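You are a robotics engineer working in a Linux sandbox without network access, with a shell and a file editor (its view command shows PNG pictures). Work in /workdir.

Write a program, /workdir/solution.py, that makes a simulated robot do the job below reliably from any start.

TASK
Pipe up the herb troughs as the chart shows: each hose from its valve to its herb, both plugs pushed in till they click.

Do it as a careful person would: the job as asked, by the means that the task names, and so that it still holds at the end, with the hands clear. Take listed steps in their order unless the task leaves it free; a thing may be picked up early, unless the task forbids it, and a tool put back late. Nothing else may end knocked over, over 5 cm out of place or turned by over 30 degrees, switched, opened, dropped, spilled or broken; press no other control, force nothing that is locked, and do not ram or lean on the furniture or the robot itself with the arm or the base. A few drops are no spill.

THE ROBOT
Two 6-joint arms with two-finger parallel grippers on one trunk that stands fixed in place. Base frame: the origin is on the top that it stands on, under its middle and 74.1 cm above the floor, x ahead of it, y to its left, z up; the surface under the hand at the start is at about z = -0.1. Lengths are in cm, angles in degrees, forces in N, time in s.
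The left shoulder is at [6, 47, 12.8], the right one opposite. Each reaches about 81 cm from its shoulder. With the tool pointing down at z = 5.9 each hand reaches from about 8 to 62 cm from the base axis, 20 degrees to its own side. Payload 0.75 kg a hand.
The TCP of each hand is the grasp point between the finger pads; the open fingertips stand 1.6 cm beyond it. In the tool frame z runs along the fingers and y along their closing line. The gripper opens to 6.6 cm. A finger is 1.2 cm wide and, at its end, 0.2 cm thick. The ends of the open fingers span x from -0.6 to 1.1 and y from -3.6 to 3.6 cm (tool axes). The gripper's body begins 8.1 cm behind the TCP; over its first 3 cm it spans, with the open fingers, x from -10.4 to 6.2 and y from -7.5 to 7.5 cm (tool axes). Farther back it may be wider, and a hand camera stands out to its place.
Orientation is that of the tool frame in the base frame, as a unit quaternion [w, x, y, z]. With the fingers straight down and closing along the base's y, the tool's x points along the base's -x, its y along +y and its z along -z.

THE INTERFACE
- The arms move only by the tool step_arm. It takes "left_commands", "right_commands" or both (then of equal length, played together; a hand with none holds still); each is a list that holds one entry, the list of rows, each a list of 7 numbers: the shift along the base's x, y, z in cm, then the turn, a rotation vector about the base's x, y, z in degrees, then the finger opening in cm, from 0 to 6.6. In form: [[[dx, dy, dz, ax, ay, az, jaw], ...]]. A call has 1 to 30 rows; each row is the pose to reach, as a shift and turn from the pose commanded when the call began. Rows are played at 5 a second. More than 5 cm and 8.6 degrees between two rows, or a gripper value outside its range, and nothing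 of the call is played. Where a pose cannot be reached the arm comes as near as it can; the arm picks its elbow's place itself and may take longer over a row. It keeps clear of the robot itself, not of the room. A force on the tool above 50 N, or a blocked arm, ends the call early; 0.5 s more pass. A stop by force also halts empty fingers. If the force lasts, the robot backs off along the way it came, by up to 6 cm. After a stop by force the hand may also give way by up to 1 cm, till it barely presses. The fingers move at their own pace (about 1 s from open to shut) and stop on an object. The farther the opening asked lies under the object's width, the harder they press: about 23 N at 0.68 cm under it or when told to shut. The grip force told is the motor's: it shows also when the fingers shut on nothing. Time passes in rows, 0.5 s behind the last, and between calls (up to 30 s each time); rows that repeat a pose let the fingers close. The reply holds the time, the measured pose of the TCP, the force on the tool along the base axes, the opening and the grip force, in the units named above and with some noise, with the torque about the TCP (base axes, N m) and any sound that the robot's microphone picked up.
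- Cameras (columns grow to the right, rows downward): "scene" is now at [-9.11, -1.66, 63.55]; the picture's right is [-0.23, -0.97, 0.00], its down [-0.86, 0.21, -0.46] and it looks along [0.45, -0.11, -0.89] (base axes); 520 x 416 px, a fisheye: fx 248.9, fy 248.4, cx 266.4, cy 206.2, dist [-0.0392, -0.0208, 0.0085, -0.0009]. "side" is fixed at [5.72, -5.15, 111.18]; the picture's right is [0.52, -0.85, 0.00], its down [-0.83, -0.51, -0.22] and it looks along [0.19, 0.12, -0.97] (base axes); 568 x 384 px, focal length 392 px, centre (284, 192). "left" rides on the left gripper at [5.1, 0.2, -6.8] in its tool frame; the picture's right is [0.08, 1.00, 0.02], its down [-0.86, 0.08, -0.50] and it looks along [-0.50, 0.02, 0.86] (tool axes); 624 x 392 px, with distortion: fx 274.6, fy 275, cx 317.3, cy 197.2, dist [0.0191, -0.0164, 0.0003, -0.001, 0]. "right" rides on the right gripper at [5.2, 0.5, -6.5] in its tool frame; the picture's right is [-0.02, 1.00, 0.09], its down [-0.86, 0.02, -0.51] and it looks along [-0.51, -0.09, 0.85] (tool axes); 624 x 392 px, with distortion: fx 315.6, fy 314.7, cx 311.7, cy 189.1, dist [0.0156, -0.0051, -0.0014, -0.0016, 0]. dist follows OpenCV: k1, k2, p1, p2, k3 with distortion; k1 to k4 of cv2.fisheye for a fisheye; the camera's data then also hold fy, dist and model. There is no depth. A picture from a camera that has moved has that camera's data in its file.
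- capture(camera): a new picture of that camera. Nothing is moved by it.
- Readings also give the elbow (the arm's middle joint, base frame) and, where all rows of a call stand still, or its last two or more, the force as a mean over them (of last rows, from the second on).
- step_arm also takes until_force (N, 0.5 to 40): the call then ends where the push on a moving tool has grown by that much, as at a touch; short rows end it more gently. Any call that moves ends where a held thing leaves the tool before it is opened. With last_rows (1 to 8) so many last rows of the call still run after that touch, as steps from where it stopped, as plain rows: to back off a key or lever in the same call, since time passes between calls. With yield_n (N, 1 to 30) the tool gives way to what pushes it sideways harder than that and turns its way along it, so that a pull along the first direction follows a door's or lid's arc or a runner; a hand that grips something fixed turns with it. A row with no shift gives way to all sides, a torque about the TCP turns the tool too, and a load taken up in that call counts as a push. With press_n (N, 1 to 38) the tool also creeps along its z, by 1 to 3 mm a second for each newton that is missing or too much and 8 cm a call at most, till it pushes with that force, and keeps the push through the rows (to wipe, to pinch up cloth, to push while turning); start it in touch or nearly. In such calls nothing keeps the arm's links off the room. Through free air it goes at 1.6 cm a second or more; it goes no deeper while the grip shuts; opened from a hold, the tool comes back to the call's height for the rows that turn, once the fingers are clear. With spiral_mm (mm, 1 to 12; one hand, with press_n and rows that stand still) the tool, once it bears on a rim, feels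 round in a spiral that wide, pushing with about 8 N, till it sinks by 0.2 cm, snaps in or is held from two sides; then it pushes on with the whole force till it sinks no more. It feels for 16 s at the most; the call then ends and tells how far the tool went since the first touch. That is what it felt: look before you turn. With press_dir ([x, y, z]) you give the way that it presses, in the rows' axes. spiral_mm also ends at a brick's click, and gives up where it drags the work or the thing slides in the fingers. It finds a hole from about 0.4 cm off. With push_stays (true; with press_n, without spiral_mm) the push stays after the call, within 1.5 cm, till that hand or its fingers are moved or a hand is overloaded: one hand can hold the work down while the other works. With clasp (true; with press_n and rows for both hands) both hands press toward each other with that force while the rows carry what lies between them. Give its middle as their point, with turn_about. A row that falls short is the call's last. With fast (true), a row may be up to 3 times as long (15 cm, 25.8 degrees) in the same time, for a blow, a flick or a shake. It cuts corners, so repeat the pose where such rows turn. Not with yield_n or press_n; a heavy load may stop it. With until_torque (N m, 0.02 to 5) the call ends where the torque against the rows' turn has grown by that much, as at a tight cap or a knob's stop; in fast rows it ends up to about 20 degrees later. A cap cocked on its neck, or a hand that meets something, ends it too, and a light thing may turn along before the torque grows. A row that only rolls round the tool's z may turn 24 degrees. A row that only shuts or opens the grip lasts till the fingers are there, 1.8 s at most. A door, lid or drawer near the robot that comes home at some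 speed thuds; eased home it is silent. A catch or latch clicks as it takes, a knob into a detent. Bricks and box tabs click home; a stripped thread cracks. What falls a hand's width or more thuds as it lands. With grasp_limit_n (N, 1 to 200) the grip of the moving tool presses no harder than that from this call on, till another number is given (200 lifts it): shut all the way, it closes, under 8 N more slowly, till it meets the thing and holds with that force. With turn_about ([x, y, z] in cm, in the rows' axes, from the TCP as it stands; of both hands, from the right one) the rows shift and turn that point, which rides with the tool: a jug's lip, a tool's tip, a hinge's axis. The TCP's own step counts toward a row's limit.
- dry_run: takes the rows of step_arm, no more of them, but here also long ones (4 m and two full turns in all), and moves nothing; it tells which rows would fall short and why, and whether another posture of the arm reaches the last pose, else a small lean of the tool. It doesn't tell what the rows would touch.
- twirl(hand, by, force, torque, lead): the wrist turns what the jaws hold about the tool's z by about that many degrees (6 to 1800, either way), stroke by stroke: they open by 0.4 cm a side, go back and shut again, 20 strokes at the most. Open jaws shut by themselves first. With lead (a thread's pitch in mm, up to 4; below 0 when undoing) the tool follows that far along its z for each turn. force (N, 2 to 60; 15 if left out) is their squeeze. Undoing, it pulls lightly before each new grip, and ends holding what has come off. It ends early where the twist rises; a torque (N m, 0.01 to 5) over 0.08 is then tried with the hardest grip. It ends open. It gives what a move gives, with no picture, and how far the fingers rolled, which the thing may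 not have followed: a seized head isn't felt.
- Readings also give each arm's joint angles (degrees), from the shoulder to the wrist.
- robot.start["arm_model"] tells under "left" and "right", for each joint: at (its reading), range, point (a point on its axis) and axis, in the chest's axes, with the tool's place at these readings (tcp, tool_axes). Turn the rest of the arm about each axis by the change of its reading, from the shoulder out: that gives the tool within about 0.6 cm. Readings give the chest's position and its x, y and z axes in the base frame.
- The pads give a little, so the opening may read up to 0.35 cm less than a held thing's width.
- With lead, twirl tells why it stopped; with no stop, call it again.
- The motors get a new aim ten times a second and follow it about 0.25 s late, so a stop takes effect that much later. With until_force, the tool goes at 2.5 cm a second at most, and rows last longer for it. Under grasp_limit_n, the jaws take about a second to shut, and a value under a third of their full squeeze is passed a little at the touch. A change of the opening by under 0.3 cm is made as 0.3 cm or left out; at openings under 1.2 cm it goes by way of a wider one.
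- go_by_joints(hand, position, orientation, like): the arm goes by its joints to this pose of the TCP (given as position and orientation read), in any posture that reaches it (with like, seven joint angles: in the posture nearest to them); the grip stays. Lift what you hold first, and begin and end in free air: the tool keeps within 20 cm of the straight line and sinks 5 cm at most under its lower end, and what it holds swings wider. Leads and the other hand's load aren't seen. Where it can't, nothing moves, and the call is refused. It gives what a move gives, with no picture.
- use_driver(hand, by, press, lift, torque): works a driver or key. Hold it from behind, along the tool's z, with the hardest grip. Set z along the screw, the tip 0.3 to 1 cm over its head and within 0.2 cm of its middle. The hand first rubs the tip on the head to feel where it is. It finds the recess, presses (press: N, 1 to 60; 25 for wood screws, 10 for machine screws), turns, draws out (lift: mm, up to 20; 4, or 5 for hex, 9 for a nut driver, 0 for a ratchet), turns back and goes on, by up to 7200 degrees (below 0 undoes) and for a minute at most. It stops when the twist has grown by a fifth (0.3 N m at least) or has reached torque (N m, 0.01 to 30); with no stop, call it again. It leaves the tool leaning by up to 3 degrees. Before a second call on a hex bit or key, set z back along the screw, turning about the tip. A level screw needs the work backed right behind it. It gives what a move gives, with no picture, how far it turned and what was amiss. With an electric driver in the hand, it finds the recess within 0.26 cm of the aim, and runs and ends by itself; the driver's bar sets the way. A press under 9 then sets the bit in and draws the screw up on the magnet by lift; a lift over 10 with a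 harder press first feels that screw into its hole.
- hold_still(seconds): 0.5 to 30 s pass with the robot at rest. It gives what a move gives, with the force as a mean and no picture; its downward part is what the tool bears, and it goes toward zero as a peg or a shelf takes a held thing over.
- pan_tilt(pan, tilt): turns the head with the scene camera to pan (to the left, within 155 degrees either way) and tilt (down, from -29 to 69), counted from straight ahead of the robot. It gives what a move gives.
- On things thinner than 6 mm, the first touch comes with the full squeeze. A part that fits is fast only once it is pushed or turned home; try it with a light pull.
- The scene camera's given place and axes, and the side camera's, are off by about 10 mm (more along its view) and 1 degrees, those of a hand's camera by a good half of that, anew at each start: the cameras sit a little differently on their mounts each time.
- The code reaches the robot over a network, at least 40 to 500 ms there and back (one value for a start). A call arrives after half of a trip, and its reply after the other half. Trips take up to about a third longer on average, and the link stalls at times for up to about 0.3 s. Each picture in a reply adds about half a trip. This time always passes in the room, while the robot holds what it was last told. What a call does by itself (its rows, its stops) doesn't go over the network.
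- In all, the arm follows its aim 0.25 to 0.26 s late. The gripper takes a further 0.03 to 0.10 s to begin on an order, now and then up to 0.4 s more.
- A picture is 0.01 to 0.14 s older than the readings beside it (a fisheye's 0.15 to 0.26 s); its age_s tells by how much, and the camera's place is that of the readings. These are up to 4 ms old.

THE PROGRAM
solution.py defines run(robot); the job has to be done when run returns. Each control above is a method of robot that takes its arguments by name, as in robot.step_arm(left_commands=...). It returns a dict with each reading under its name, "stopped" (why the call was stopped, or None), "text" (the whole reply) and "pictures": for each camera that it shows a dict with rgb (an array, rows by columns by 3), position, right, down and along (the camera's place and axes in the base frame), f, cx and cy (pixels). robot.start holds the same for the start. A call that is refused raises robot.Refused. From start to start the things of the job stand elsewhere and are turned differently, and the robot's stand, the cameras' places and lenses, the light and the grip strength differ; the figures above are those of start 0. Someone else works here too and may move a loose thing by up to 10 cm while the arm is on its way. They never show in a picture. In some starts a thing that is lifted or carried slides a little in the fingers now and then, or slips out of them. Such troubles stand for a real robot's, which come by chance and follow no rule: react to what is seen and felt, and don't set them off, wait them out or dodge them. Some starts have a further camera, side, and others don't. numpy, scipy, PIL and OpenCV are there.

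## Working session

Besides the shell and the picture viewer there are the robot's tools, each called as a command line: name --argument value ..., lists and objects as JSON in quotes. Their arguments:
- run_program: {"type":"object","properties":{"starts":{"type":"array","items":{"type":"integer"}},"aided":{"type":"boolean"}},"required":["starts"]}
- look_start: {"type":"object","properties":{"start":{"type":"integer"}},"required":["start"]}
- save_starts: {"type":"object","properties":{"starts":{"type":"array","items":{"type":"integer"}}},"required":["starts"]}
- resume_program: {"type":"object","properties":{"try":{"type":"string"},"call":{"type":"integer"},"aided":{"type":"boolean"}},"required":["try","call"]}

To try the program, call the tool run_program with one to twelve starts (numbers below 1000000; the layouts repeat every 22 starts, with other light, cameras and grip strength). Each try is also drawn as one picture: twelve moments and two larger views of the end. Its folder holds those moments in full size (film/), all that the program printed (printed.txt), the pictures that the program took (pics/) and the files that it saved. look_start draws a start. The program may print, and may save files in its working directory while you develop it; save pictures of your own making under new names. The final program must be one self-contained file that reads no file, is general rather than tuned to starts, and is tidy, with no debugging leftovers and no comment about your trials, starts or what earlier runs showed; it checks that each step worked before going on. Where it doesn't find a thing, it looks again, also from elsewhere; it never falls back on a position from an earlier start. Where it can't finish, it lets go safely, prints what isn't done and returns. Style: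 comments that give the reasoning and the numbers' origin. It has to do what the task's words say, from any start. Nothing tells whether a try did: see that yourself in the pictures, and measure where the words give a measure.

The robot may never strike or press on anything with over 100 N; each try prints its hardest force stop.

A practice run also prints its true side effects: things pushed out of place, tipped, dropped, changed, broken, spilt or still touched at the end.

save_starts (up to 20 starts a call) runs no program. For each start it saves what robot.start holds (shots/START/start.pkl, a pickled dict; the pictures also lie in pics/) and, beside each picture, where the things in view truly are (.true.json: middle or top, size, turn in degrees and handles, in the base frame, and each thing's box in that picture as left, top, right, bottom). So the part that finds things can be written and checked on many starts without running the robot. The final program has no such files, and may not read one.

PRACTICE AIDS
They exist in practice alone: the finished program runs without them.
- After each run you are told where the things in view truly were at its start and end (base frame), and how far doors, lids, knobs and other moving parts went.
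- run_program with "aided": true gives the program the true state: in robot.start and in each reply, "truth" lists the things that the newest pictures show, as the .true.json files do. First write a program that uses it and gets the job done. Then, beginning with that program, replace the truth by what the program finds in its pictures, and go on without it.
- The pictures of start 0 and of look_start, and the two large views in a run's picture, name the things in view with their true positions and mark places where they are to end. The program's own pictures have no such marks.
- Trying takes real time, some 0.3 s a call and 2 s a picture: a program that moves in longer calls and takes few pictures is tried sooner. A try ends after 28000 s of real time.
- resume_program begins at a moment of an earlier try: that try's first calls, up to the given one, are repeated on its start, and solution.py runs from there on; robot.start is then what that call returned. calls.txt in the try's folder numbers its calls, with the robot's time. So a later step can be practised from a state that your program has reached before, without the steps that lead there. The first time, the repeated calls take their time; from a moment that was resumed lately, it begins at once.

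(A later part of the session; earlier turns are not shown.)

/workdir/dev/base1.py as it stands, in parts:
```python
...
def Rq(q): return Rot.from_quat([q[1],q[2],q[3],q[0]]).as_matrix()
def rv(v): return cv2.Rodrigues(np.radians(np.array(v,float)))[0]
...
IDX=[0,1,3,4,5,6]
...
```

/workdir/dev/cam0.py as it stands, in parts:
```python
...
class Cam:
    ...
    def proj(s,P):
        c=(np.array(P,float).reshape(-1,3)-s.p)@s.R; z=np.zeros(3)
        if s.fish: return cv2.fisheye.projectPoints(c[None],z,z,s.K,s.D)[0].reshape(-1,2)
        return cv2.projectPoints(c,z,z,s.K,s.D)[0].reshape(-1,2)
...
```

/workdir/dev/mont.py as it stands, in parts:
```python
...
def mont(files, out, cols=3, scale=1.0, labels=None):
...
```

```bash
cd /workdir; ls runs
```

```text
002_start1
004_start1
005_start1
005_start3
006_start1
007_start1
008_start0
008_start11
008_start13
008_start17
008_start2
008_start4
008_start6
008_start9
```

```bash
cd /workdir; python3 - <<'EOF'
import sys; sys.path.insert(0,'/workdir/dev')
from base1 import *; from mont import mont
ims=[];lab=[]
for s in [0, 2, 4, 6, 9, 11, 13, 17]:
    D=pickle.load(open(f'runs/008_start{s}/log.pkl','rb'))
    print(s,[(k[:5],t['centre'],t['size'][0],t['yaw']+90,t['foot_top_z'][0]) for k,t in D['log'][-1]['T'].items()])
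    for e in D['log'][:-1]:
        o=e['o']
        if o['stopped']: print('  ',e['n'],e['tag'],e['cp'],o[e['n']+'_position'],o[e['n']+'_joint angles'],o['stopped'][:90])
        if e['kind']=='cap' and s in(0,4) and e['tag'] in('valve block','short herb trough','long herb trough') and not (e['tag']=='valve block' and e['n']=='right'): ims.append(o['pictures'][e['n']]['rgb'][::-1,::-1,::-1]); lab.append(f"{s} {e['n']}")
mont(ims,'view/a.png',4,.75,lab)
EOF
```

```text
0 [('short', [42.9, 21.0, 6.1], 17.0, -61.0, -0.1), ('long ', [47.0, -28.3, 6.4], 23.6, 29.0, -0.1), ('valve', [47.2, -1.4, 4.5], 20.2, -18.0, -0.1)]
2 [('long ', [51.7, -29.0, 6.0], 24.4, -11.0, -0.7), ('short', [53.7, 23.7, 5.7], 17.6, 8.0, -0.7), ('valve', [53.9, 0.4, 4.1], 20.9, 0.0, -0.7)]
4 [('short', [48.3, 25.0, 5.7], 17.4, 27.0, -0.6), ('long ', [52.1, -29.8, 6.0], 24.0, -15.0, -0.6), ('valve', [50.4, -2.1, 4.1], 20.6, 5.0, -0.6)]
6 [('short', [55.4, 23.8, 5.7], 17.6, -25.0, -0.7), ('long ', [54.8, -29.9, 6.0], 24.4, -61.0, -0.7), ('valve', [52.5, -0.2, 4.1], 20.9, -5.0, -0.7)]
   right quiet [ 32. -25.  18.] [27.96, -38.69, 23.76] [27.3, -35.1, 0.0, 121.4, -7.9, 76.9, 29.7] stopped in row 7 (right hand): the arm was blocked (upper arm on something outside); the c
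   right quiet [33. -3. 16.] [28.01, -38.82, 23.78] [27.3, -35.1, 0.0, 121.4, -8.4, 76.9, 31.4] stopped in row 2 (right hand): the arm was blocked (upper arm on something outside); the c
   right quiet [31.28  1.66 18.  ] [27.98, -39.27, 23.79] [27.3, -35.1, 0.0, 121.4, -9.4, 77.6, 34.3] stopped in row 2 (right hand): the arm was blocked (upper arm on something outside); the c
   right quiet [ 38.19 -18.15  12.  ] [34.58, -56.02, 18.22] [-18.1, -7.3, 0.0, 107.3, 0.9, 84.9, -43.5] stopped in row 5 (right hand): the force on the tool passed its limit at 51 N (the reading
   right quiet [ 23.4 -31.4  12. ] [31.05, -56.94, 17.82] [-22.8, -12.3, 0.0, 113.2, 1.5, 84.7, -76.8] stopped in row 5 (right hand): the force on the tool passed its limit at 50 N (the reading
   right park [ 24. -50.  27.] [39.13, -56.85, 27.99] [-20.6, 2.5, 0.0, 77.5, 7.4, 106.6, -65.5] stopped in row 5 (right hand): the force on the tool passed its limit at 50 N (the reading
9 [('short', [53.3, 23.0, 5.3], 16.8, 9.0, -0.8), ('long ', [50.9, -31.8, 5.6], 23.3, 20.0, -0.8), ('valve', [58.6, -3.3, 3.8], 20.0, 13.0, -0.8)]
11 [('valve', [49.7, 2.1, 4.0], 21.1, -24.0, -0.8), ('short', [50.5, 27.2, 5.7], 17.8, 1.0, -0.8), ('long ', [55.1, -22.9, 5.9], 24.6, 52.0, -0.8)]
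   right park [ 24. -50.  27.] [24.99, -52.78, 26.36] [-29.4, -33.0, 0.0, 114.2, 12.5, 95.5, -36.2] stopped in row 7 (right hand): the force on the tool passed its limit at 63 N (the reading
13 [('short', [43.6, 27.3, 5.6], 17.2, -2.0, -0.7), ('valve', [43.4, 5.7, 4.0], 20.4, 9.0, -0.7), ('long ', [49.2, -22.3, 5.8], 23.8, 53.0, -0.7)]
   right quiet [ 32. -25.  18.] [28.47, -36.58, 22.73] [32.0, -32.1, 0.0, 121.5, -9.1, 74.7, 34.2] stopped in row 8 (right hand): the arm was blocked; the commanded pose is now the measured
   right quiet [33. -3. 16.] [28.75, -34.54, 22.57] [37.2, -29.1, 0.0, 119.9, -11.4, 74.6, 41.5] stopped in row 3 (right hand): the arm was blocked; the commanded pose is now the measured
   right quiet [22.36  2.37 18.  ] [28.44, -34.88, 22.59] [36.8, -29.8, 0.0, 120.3, -11.1, 75.2, 41.8] stopped in row 2 (right hand): the arm was blocked (upper arm on something outside); the c
   right quiet [ 36.38 -39.31  18.  ] [39.86, -51.16, 22.91] [-15.2, -11.7, 0.0, 104.6, 14.6, 75.5, -34.5] stopped in row 9 (right hand): the force on the tool passed its limit at 51 N (the reading
   right park [ 24. -50.  27.] [29.86, -51.37, 29.45] [-7.5, -17.1, 0.0, 95.5, -3.7, 107.3, 35.5] stopped in row 5 (right hand): the force on the tool passed its limit at 50 N (the reading
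17 [('short', [52.4, 24.2, 6.1], 17.0, -20.0, -0.2), ('long ', [44.3, -24.7, 6.3], 23.5, 2.0, -0.2), ('valve', [58.5, 0.8, 4.5], 20.2, -44.0, -0.2)]
   right quiet [ 32. -25.  18.] [28.35, -36.51, 23.06] [32.6, -32.8, 0.0, 121.5, -9.6, 74.7, 34.9] stopped in row 8 (right hand): the arm was blocked (upper arm on something outside); the c
   right quiet [33. -3. 16.] [28.44, -36.66, 23.18] [32.6, -32.8, 0.0, 121.3, -10.1, 74.8, 36.6] stopped in row 2 (right hand): the arm was blocked (upper arm on something outside); the c
   right quiet [43.18 15.6  18.  ] [29.02, -36.84, 24.02] [32.6, -32.7, 0.0, 120.0, -11.4, 74.9, 41.4] stopped in row 3 (right hand): the arm was blocked (upper arm on something outside); the c
   right quiet [ 23.01 -25.44  18.  ] [26.36, -52.94, 24.22] [-35.9, -34.9, 0.0, 121.2, 20.9, 86.9, -52.3] stopped in row 8 (right hand): the force on the tool passed its limit at 57 N (the reading
   right park [ 24. -50.  27.] [30.1, -52.8, 29.0] [-24.1, -15.8, 0.0, 96.3, 13.8, 107.2, -20.0] stopped in row 4 (right hand): the force on the tool passed its limit at 57 N (the reading
```

View /workdir/view/a.png

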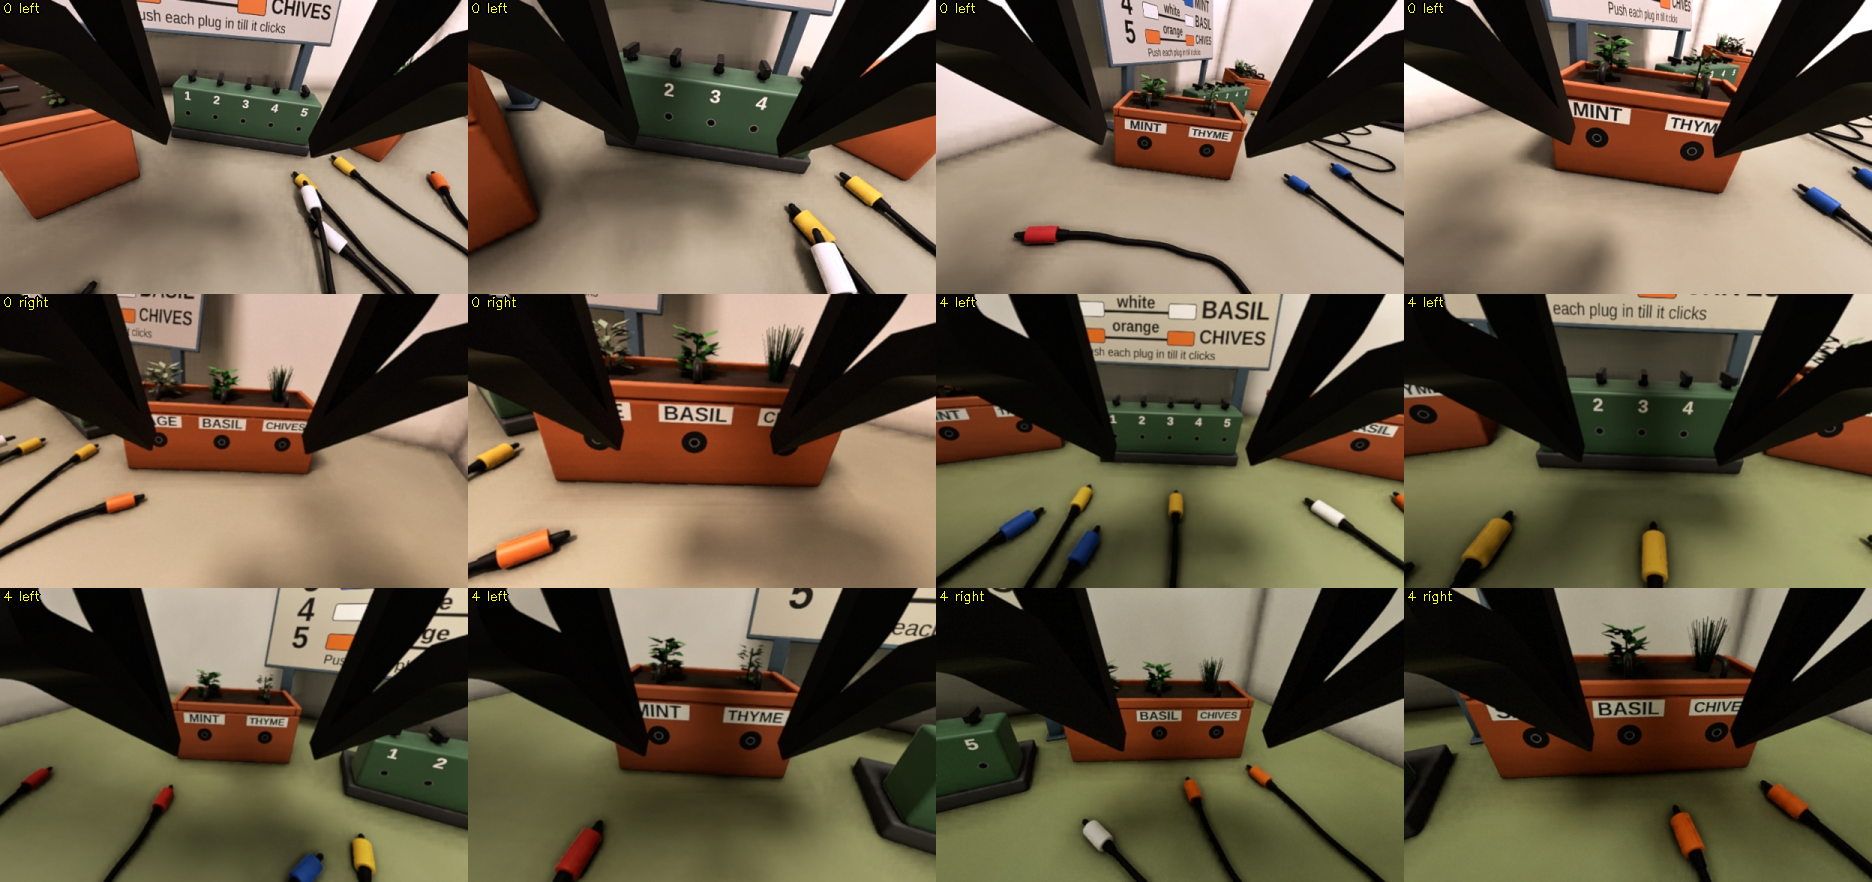

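```bash
cd /workdir
python3 - <<'EOF'
import sys; sys.path.insert(0,'/workdir/dev')
from base1 import *; from mont import mont; from cam0 import *
ims=[];lab=[]
for s in [0, 4, 6, 11, 13, 17]:
    D=pickle.load(open(f'runs/008_start{s}/log.pkl','rb'))
    e=[e for e in D['log'] if e.get('tag')=='top'][0]; pic=e['o']['pictures']['scene']; c=Cam(pic)
    X,Y=np.meshgrid(np.arange(90,-20,-.25),np.arange(75,-75,-.25),indexing='ij')
    uv=c.proj(np.c_[X.ravel(),Y.ravel(),0*X.ravel()-.5]).astype(np.float32).reshape(*X.shape,2)
    i=cv2.remap(pic['rgb'][...,::-1],uv[...,0],uv[...,1],cv2.INTER_CUBIC)
    for y in (-60,60): cv2.line(i,((75-y)*4,0),((75-y)*4,440),(255,0,255))
    for p in D['log'][-1]['P']: cv2.drawMarker(i,(int((75-p['centre'][1])*4),int((90-p['centre'][0])*4)),(255,0,255),0,5)
    for p in ((6,47),(6,-47),(0,0)): cv2.drawMarker(i,(int((75-p[1])*4),int((90-p[0])*4)),(0,255,255),0,9)
    ims.append(i); lab.append(str(s))
mont(ims,'view/a.png',3,1,lab)
EOF
```

```text
(no output)
```

View /workdir/view/a.png

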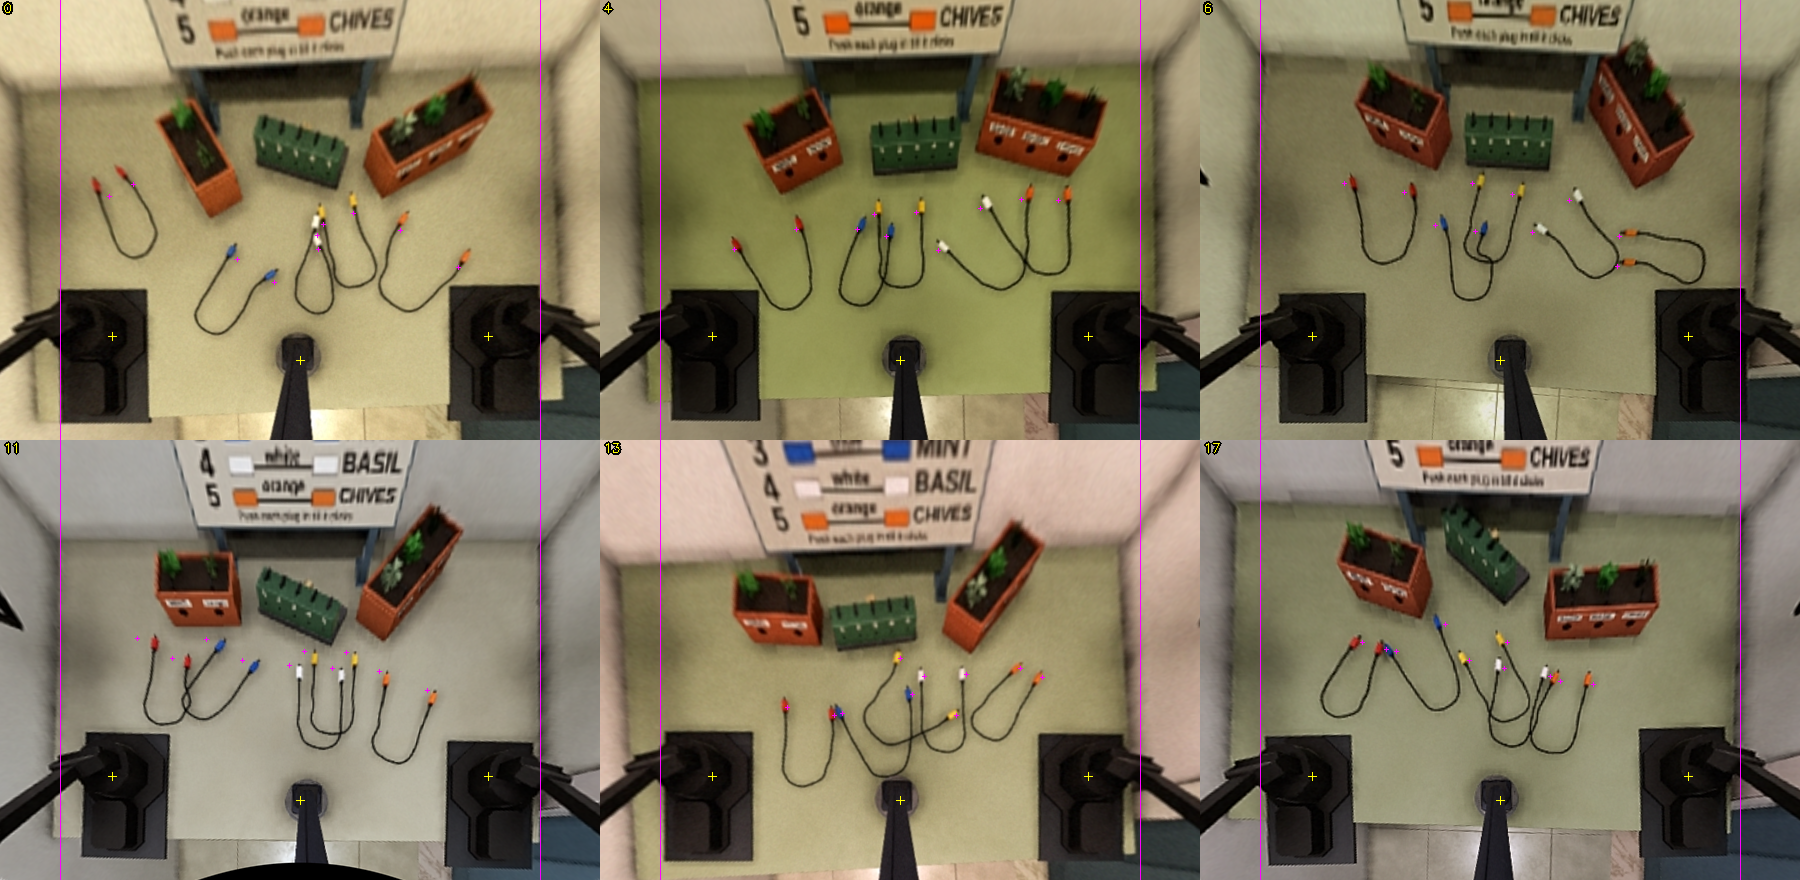

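```bash
cd /workdir; python3 - <<'EOF'
import sys; sys.path.insert(0,'/workdir/dev')
from base1 import *; from mont import mont; from cam0 import *
ims=[];lab=[]
D=pickle.load(open(f'runs/008_start4/log.pkl','rb')); T=D['log'][-1]['T']
for e in D['log'][:-1]:
    if e['kind']=='cap' and e['tag'] in T and not (e['tag']=='valve block' and e['n']=='right'):
        t=T[e['tag']]; pic=e['o']['pictures'][e['n']]; c=Cam(pic); R=rv([0,0,t['yaw']+90]); o=np.r_[t['centre'][:2],t['foot_top_z'][0]]
        k=22;Z,U=np.meshgrid(np.arange(14,-2,-1/k),np.arange(14,-14,-1/k),indexing='ij')
        uv=c.proj(o+np.c_[0*Z.ravel()-4.3,U.ravel(),Z.ravel()]@R.T).astype(np.float32).reshape(*Z.shape,2)
        i=cv2.remap(pic['rgb'][...,::-1],uv[...,0],uv[...,1],cv2.INTER_CUBIC); i=(255*(i/255)**.6).astype(np.uint8)
        for z in range(-1,14):
            for u in range(-13,14): cv2.circle(i,((14-u)*k,(14-z)*k),1 if (u%5==0 and z%5==0) else 0,(0,255,255),-1)
        ims.append(i); lab.append(e['tag'])
ims=ims[::2]+ims[1::2]
for e in D['log'][:-1]:
    if e['kind']=='cap' and e['tag']=='far' and len(ims)<9: ims.append((255*(e['o']['pictures'][e['n']]['rgb'][::-1,::-1,::-1]/255)**.6).astype(np.uint8))
mont(ims,'view/a.png',3,1)
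EOF
```

```text
(no output)
```

View /workdir/view/a.png

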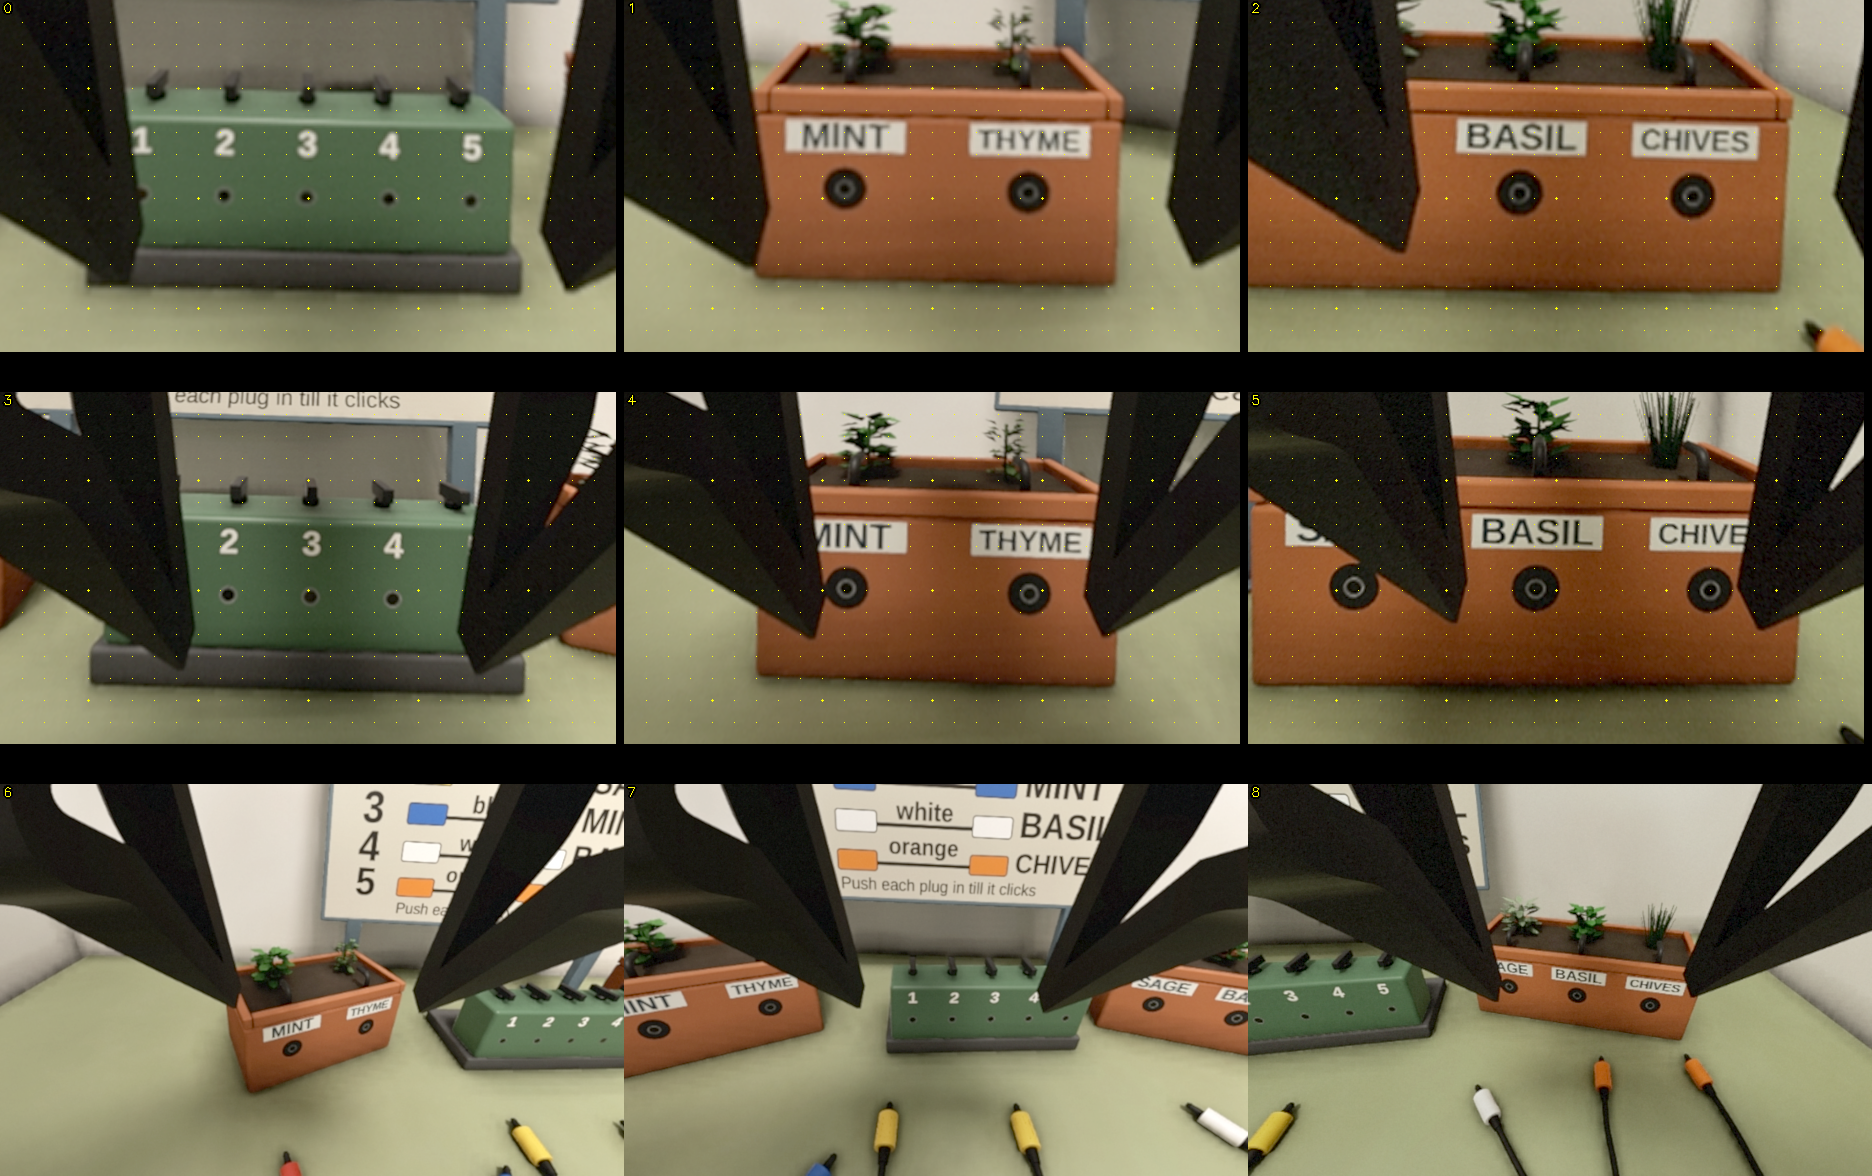

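```bash
cd /workdir; cat > dev/ba.py <<'EOF'
import sys; sys.path.insert(0,'/workdir/dev')
from base1 import *; from mont import mont; from cam0 import *
from scipy.optimize import least_squares
from scipy import ndimage as ni
def blobs(m,lo,hi):
    n,l,st,c=cv2.connectedComponentsWithStats(m.astype(np.uint8)); H,W=m.shape
    return [(c[i],l==i,st[i]) for i in range(1,n) if lo<st[i,4]<hi and st[i,0]>1 and st[i,1]>1 and st[i,0]+st[i,2]<W-1 and st[i,1]+st[i,3]<H-1]
def ring(m,a,b): 
    m=m.astype(np.uint8); return (cv2.dilate(m,np.ones((b,b)))>0)&~(cv2.dilate(m,np.ones((a,a)))>0)
def feats(rgb):
    f=cv2.GaussianBlur(rgb,(0,0),.7).astype(np.float32); h,s,v=cv2.split(cv2.cvtColor(f/255,cv2.COLOR_RGB2HSV)); h=(h+60)%360-60
    F={k:[] for k in 'disc hole digit red orange yellow blue'.split()}
    org=(h>0)&(h<30)&(s>.6)&(v>.15); grn=(h>75)&(h<175)&(s>.25)&(v>.08)&(v<.5)
    cl=cv2.morphologyEx(f[...,0],cv2.MORPH_CLOSE,np.ones((61,61)))
    for c,m,st in blobs(ni.binary_fill_holes(~org&(v<.2))&~org,40,4000):
        if org[ring(m,3,7)].mean()>.9 and .65<st[4]/st[2]/st[3]<.88 and np.median(v[m])<.15: F['disc'].append(c)
    g=f[...,1]; bg=cv2.medianBlur(g.astype(np.uint8),31).astype(np.float32)
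    for c,m,st in blobs(g<.6*bg,5,400):
        if grn[ring(m,9,15)].mean()>.95 and st[4]/st[2]/st[3]>.6: F['hole'].append(c)
    for c,m,st in blobs(g>1.6*bg,15,900):
        if grn[ring(m,5,9)].mean()>.85: F['digit'].append(c)
    for k,m0 in dict(red=(h>-12)&(h<9)&(s>.65),orange=(h>11)&(h<32)&(s>.68),yellow=(h>36)&(h<58)&(s>.66),blue=(h>195)&(h<240)&(s>.4)).items():
        for c,m,st in blobs(m0&(v>.13),80,4000):
            hull=cv2.convexHull(cv2.findNonZero(m.astype(np.uint8))); M=cv2.moments(hull)
            if st[4]/M['m00']>.85 and (v[ring(m,5,11)]<.12).mean()<.25: F[k].append(np.array([M['m10'],M['m01']])/M['m00'])
    return F
NOM={'short herb trough':17.3,'long herb trough':24.0,'valve block':20.57}
def model(m,truth,dx):
    out=[]
    for j,(k,t) in enumerate(sorted(truth['T'].items())):
        R=rv([0,0,t['yaw']+90+dx[j]]); o=np.r_[t['centre'][:2],truth['z']]; s=truth['s']
        if k[0]=='v':
            for i in range(5): out+=[('hole',o+s*R@[m[0],(2-i)*m[1],m[2]]),('digit',o+s*R@[m[3],(2-i)*m[1],m[4]])]
        else:
            for u in ([-.5*m[7],.5*m[7]] if k[0]=='s' else [-m[8],0,m[8]]): out.append(('disc',o+s*R@[m[5],u,m[6]]))
    for p in truth['P']: out.append((p['name'].split()[0],p['centre']+m[9]*rv([0,0,p['yaw']+90])[:,0]))
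    return [k for k,_ in out],np.array([p for _,p in out])
def moved(v,x):
    c=Cam(v['pic']); Q=rv(x[3:]); c.p=v['tcp']+x[:3]+Q@(c.p-v['tcp']); c.R=Q@c.R; return c
if __name__=='__main__':
    V=[];TR={}
    for s in [0, 2, 4, 6, 9, 11, 13, 17]:
        D=pickle.load(open(f'runs/008_start{s}/log.pkl','rb')); tr=TR[s]=D['log'][-1]
        tr['s']=np.mean([t['size'][0]/NOM[k] for k,t in tr['T'].items()]); tr['z']=np.mean([t['centre'][2]-t['size'][2]/2 for t in tr['T'].values()]+[t['foot_top_z'][0] for t in tr['T'].values()])
        for e in D['log'][:-1]:
            if e['kind']=='cap' and e['n']!='scene':
                pic=e['o']['pictures'][e['n']]; V.append(dict(s=s,n=e['n'],tag=e['tag'],pic=pic,F=feats(pic['rgb']),tcp=np.array(e['last'][e['n']+'_position']),R=Rq(e['last'][e['n']+'_orientation']),q=np.array(e['last'][e['n']+'_joint angles'])[IDX],x=np.zeros(6)))
    m=np.array([-3,3.85,4.3,-2,6.6,-4.3,4.5,8.2,7.7,0])
    for it,gate in enumerate((25,15,8,5,3)):
        MM={s:model(m,TR[s],np.zeros(3)) for s in TR}
        for v in V:
            ks,P=MM[v['s']]; c=moved(v,v['x']); uv=c.proj(P); ok=((P-c.p)@c.R[:,2])>.5*np.linalg.norm(P-c.p,axis=1); v['m']=[]
            for k,fs in v['F'].items():
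                for f in fs:
                    d=np.where(ok&(np.array(ks)==k),np.linalg.norm(uv-f,axis=1),1e9)
                    if d.min()<gate: v['m'].append((d.argmin(),f))
        for gn in range(4):
            MM={s:[model(m+.01*e,TR[s],np.zeros(3))[1] for e in np.vstack([np.zeros(10),np.eye(10)])] for s in TR}
            H=np.eye(10)*.1; g=np.zeros(10); keep=[]; rr=[]
            for v in V:
                if len(v['m'])<2: continue
                I=[i for i,_ in v['m']]; f=np.array([f for _,f in v['m']]); Ms=MM[v['s']]; c=moved(v,v['x']); u=c.proj(Ms[0][I]); r=(u-f).ravel()
                A=np.array([(moved(v,v['x']+.01*e).proj(Ms[0][I])-u).ravel()/.01 for e in np.eye(6)]).T; B=np.array([(c.proj(M[I])-u).ravel()/.01 for M in Ms[1:]]).T
                w=1/(1+(r/(gate/4))**2); Pm=np.diag(1/np.array([.6,.6,.6,3,3,3])**2)*.5
                Hi=np.linalg.inv(A.T@(A*w[:,None])+Pm); C=A.T@(B*w[:,None]); ga=A.T@(w*r)+Pm@v['x']
                H+=B.T@(B*w[:,None])-C.T@Hi@C; g+=B.T@(w*r)-C.T@Hi@ga; keep.append((v,Hi,C,ga)); rr+=list(r); v['cov']=Hi
            dm=-np.linalg.solve(H,g)*(it>0); m=m+dm
            for v,Hi,C,ga in keep: v['x']=v['x']-Hi@(ga+C@dm)
        print(gate,len(rr),np.std(rr).round(2),m)
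    pickle.dump((V,TR,m),open('dev/ba.pkl','wb'))
    print('slant',np.degrees(np.arctan2(m[3]-m[0],m[4]-m[2])))
    for v in V:
        if v['s'] in (0,2,4) and len(v['m'])>=6: print(v['s'],v['n'][0],len(v['m']),v['q'].round(0),v['x'].round(1),np.sqrt(np.diag(v['cov']))[3:].max().round(1))
EOF
python3 dev/ba.py
```

```text
25 1242 4.31 [-3.    3.85  4.3  -2.    6.6  -4.3   4.5   8.2   7.7   0.  ]
15 1318 2.19 [-4.61  3.81  4.47 -4.6   6.94 -4.6   4.52  8.58  7.56  0.03]
8 1326 1.23 [-4.66  3.81  4.48 -4.66  6.94 -4.65  4.53  8.56  7.58  0.03]
5 1320 0.6 [-4.66  3.81  4.48 -4.65  6.94 -4.64  4.52  8.55  7.58  0.04]
3 1292 0.39 [-4.64  3.81  4.48 -4.64  6.93 -4.61  4.51  8.56  7.59  0.06]
slant 0.046650961629813054
0 l 8 [ 51. -14. 117. -22.  62.  58.] [-0.4  0.  -0.3 -2.5  3.9  1.7] 1.2
0 l 9 [ 67.  24.  74. -24.  74.  72.] [-0.2  0.4 -0.4 -1.8  4.1  1.2] 1.5
0 l 9 [ 73.  12.  97. -27.  56.  67.] [-0.   0.6 -0.1 -1.5  4.8  1.6] 1.7
0 l 7 [ 63.  26.  83. -21.  54.  55.] [-0.1  0.8 -0.8 -3.2  0.1 -0.1] 1.2
0 r 10 [ 67.  24.  74. -24.  74.  72.] [-1.   0.8  0.8  3.1  0.2  1.6] 1.3
0 r 11 [ 78.  50.  39. -29.  96.  93.] [-1.1  1.4  0.8  2.4  0.   1.3] 1.7
0 r 7 [ 68.  49.  46. -26.  85.  87.] [-1.2  1.3  0.5  2.4 -1.3  1.2] 1.9
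0 r 7 [59. 26. 85. -4. 65. 47.] [-0.9  0.7  0.8  2.9 -1.1  0.9] 1.2
2 l 9 [ 51. -14. 118. -21.  62.  58.] [ 0.  -0.6  0.9  1.5 -2.9 -3.6] 1.1
2 l 7 [ 58.  -3. 116. -30.  58.  80.] [-0.2 -0.7  0.7  1.2 -2.5 -4. ] 1.1
2 r 10 [ 51. -14. 118. -22.  62.  59.] [-0.3  0.9  1.  -0.8 -2.1  3.1] 1.1
2 r 8 [ 70.  31.  68. -28.  72.  76.] [-0.7 -0.8  0.7 -2.2 -2.5 -1.6] 1.9
2 r 9 [ 53.  15. 104.  -1.  56.  12.] [-0.3  0.6  0.4 -0.6 -2.9  3.4] 1.7
4 l 9 [ 51. -14. 118. -22.  62.  59.] [-0.4  0.1  0.4 -1.8  1.5  0.1] 0.7
4 l 13 [ 67.  24.  73. -24.  74.  72.] [-0.4  0.3  0.3 -1.9  1.8 -0.4] 1.0
4 l 12 [ 75.  39.  54. -28.  83.  82.] [-0.5  0.3  0.3 -1.6  2.  -0.5] 1.0
4 l 8 [ 65.  47.  47. -24.  78.  73.] [-0.4  0.2  0.1 -1.6  1.4 -0.1] 2.0
4 l 9 [ 68.   9. 101. -30.  74. 104.] [-1.  -0.1 -0.  -1.6  0.8  0. ] 0.6
4 l 12 [64. 29. 81. -5. 67. 58.] [-0.5  0.2  0.4 -1.9  0.9  0.8] 0.7
4 l 8 [57. 30. 79. -5. 68. 60.] [-0.5  0.2  0.3 -1.9  0.6  0.6] 0.6
4 r 14 [ 67.  24.  74. -24.  74.  72.] [ 0.9 -0.7 -0.7 -2.2  3.1 -2.1] 0.7
4 r 10 [ 72.  19.  87. -28.  65.  77.] [ 1.  -0.8 -0.8 -2.4  2.1 -2.6] 0.5
4 r 6 [ 61.  29.  77. -24.  61.  65.] [ 0.7 -0.8 -0.8 -1.8  2.1 -1.8] 1.9
4 r 7 [57. 33. 73. -4. 70. 57.] [ 0.5 -0.5 -0.6 -1.9  2.4 -1.2] 1.8
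```

```bash
cd /workdir
python3 - <<'EOF'
import sys; sys.path.insert(0,'/workdir/dev')
from ba import *
V,TR,m=pickle.load(open('dev/ba.pkl','rb')); ims=[]
k=32;Z,U=np.meshgrid(np.arange(11,-1,-1/k),np.arange(13,-13,-1/k),indexing='ij')
for name in NOM:
    st=[]
    for v in V:
        if v['tag']==name and len(v['m'])>=5:
            tr=TR[v['s']]; t=tr['T'][name]; c=moved(v,v['x']); R=rv([0,0,t['yaw']+90]); o=np.r_[t['centre'][:2],tr['z']]
            uv=c.proj(o+tr['s']*np.c_[0*Z.ravel()-4.62,U.ravel(),Z.ravel()]@R.T).astype(np.float32).reshape(*Z.shape,2)
            st.append(cv2.remap(v['pic']['rgb'][...,::-1],uv[...,0],uv[...,1],cv2.INTER_CUBIC))
    i=(255*(np.percentile(st,65,axis=0)/255)**.7).astype(np.uint8); print(name,len(st))
    for z in range(0,11):
        for u in range(-12,13): cv2.circle(i,((13-u)*k,(11-z)*k),2 if (u%5==0 and z%5==0) else 1,(0,255,255),-1)
    ims.append(i)
# plug, side-on views, on the plane through the axis that faces the camera
k=64;Z,U=np.meshgrid(np.arange(1.5,-1.5,-1/k),np.arange(-3.5,3,1/k),indexing='ij'); st=[]
for v in V:
    tr=TR[v['s']]
    if len(v['m'])<4: continue
    for i,f in v['m']:
        if i>=15:
            p=tr['P'][i-15]; a=rv([0,0,p['yaw']+90])[:,0]; c=moved(v,v['x']); d=np.linalg.norm(p['centre']-c.p); r=c.ray(f)[0]; o=c.p+d*r
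            if abs(r@a)<.2 and d<24:
                b=np.cross(r,a); b/=np.linalg.norm(b)
                uv=c.proj(o+tr['s']*(U.ravel()[:,None]*a+Z.ravel()[:,None]*b)).astype(np.float32).reshape(*Z.shape,2)
                im=(255*(cv2.remap(v['pic']['rgb'][...,::-1],uv[...,0],uv[...,1],cv2.INTER_CUBIC)/255)**.7).astype(np.uint8)
                for z in np.arange(-1,1.1,.5):
                    for u in np.arange(-3,3,.5): cv2.circle(im,(int((3.5+u)*k),int((1.5-z)*k)),2 if u==0 else 1,(255,0,255),-1)
                st.append((d,im))
st=[i for d,i in sorted(st,key=lambda a:a[0])]; print(len(st)); st=(st*4)[:4]
ims.append(np.vstack([np.hstack(st[:2]),np.hstack(st[2:4])]))
mont(ims,'view/a.png',2,1)
EOF
```

```text
short herb trough 7
long herb trough 1
valve block 21
3
```

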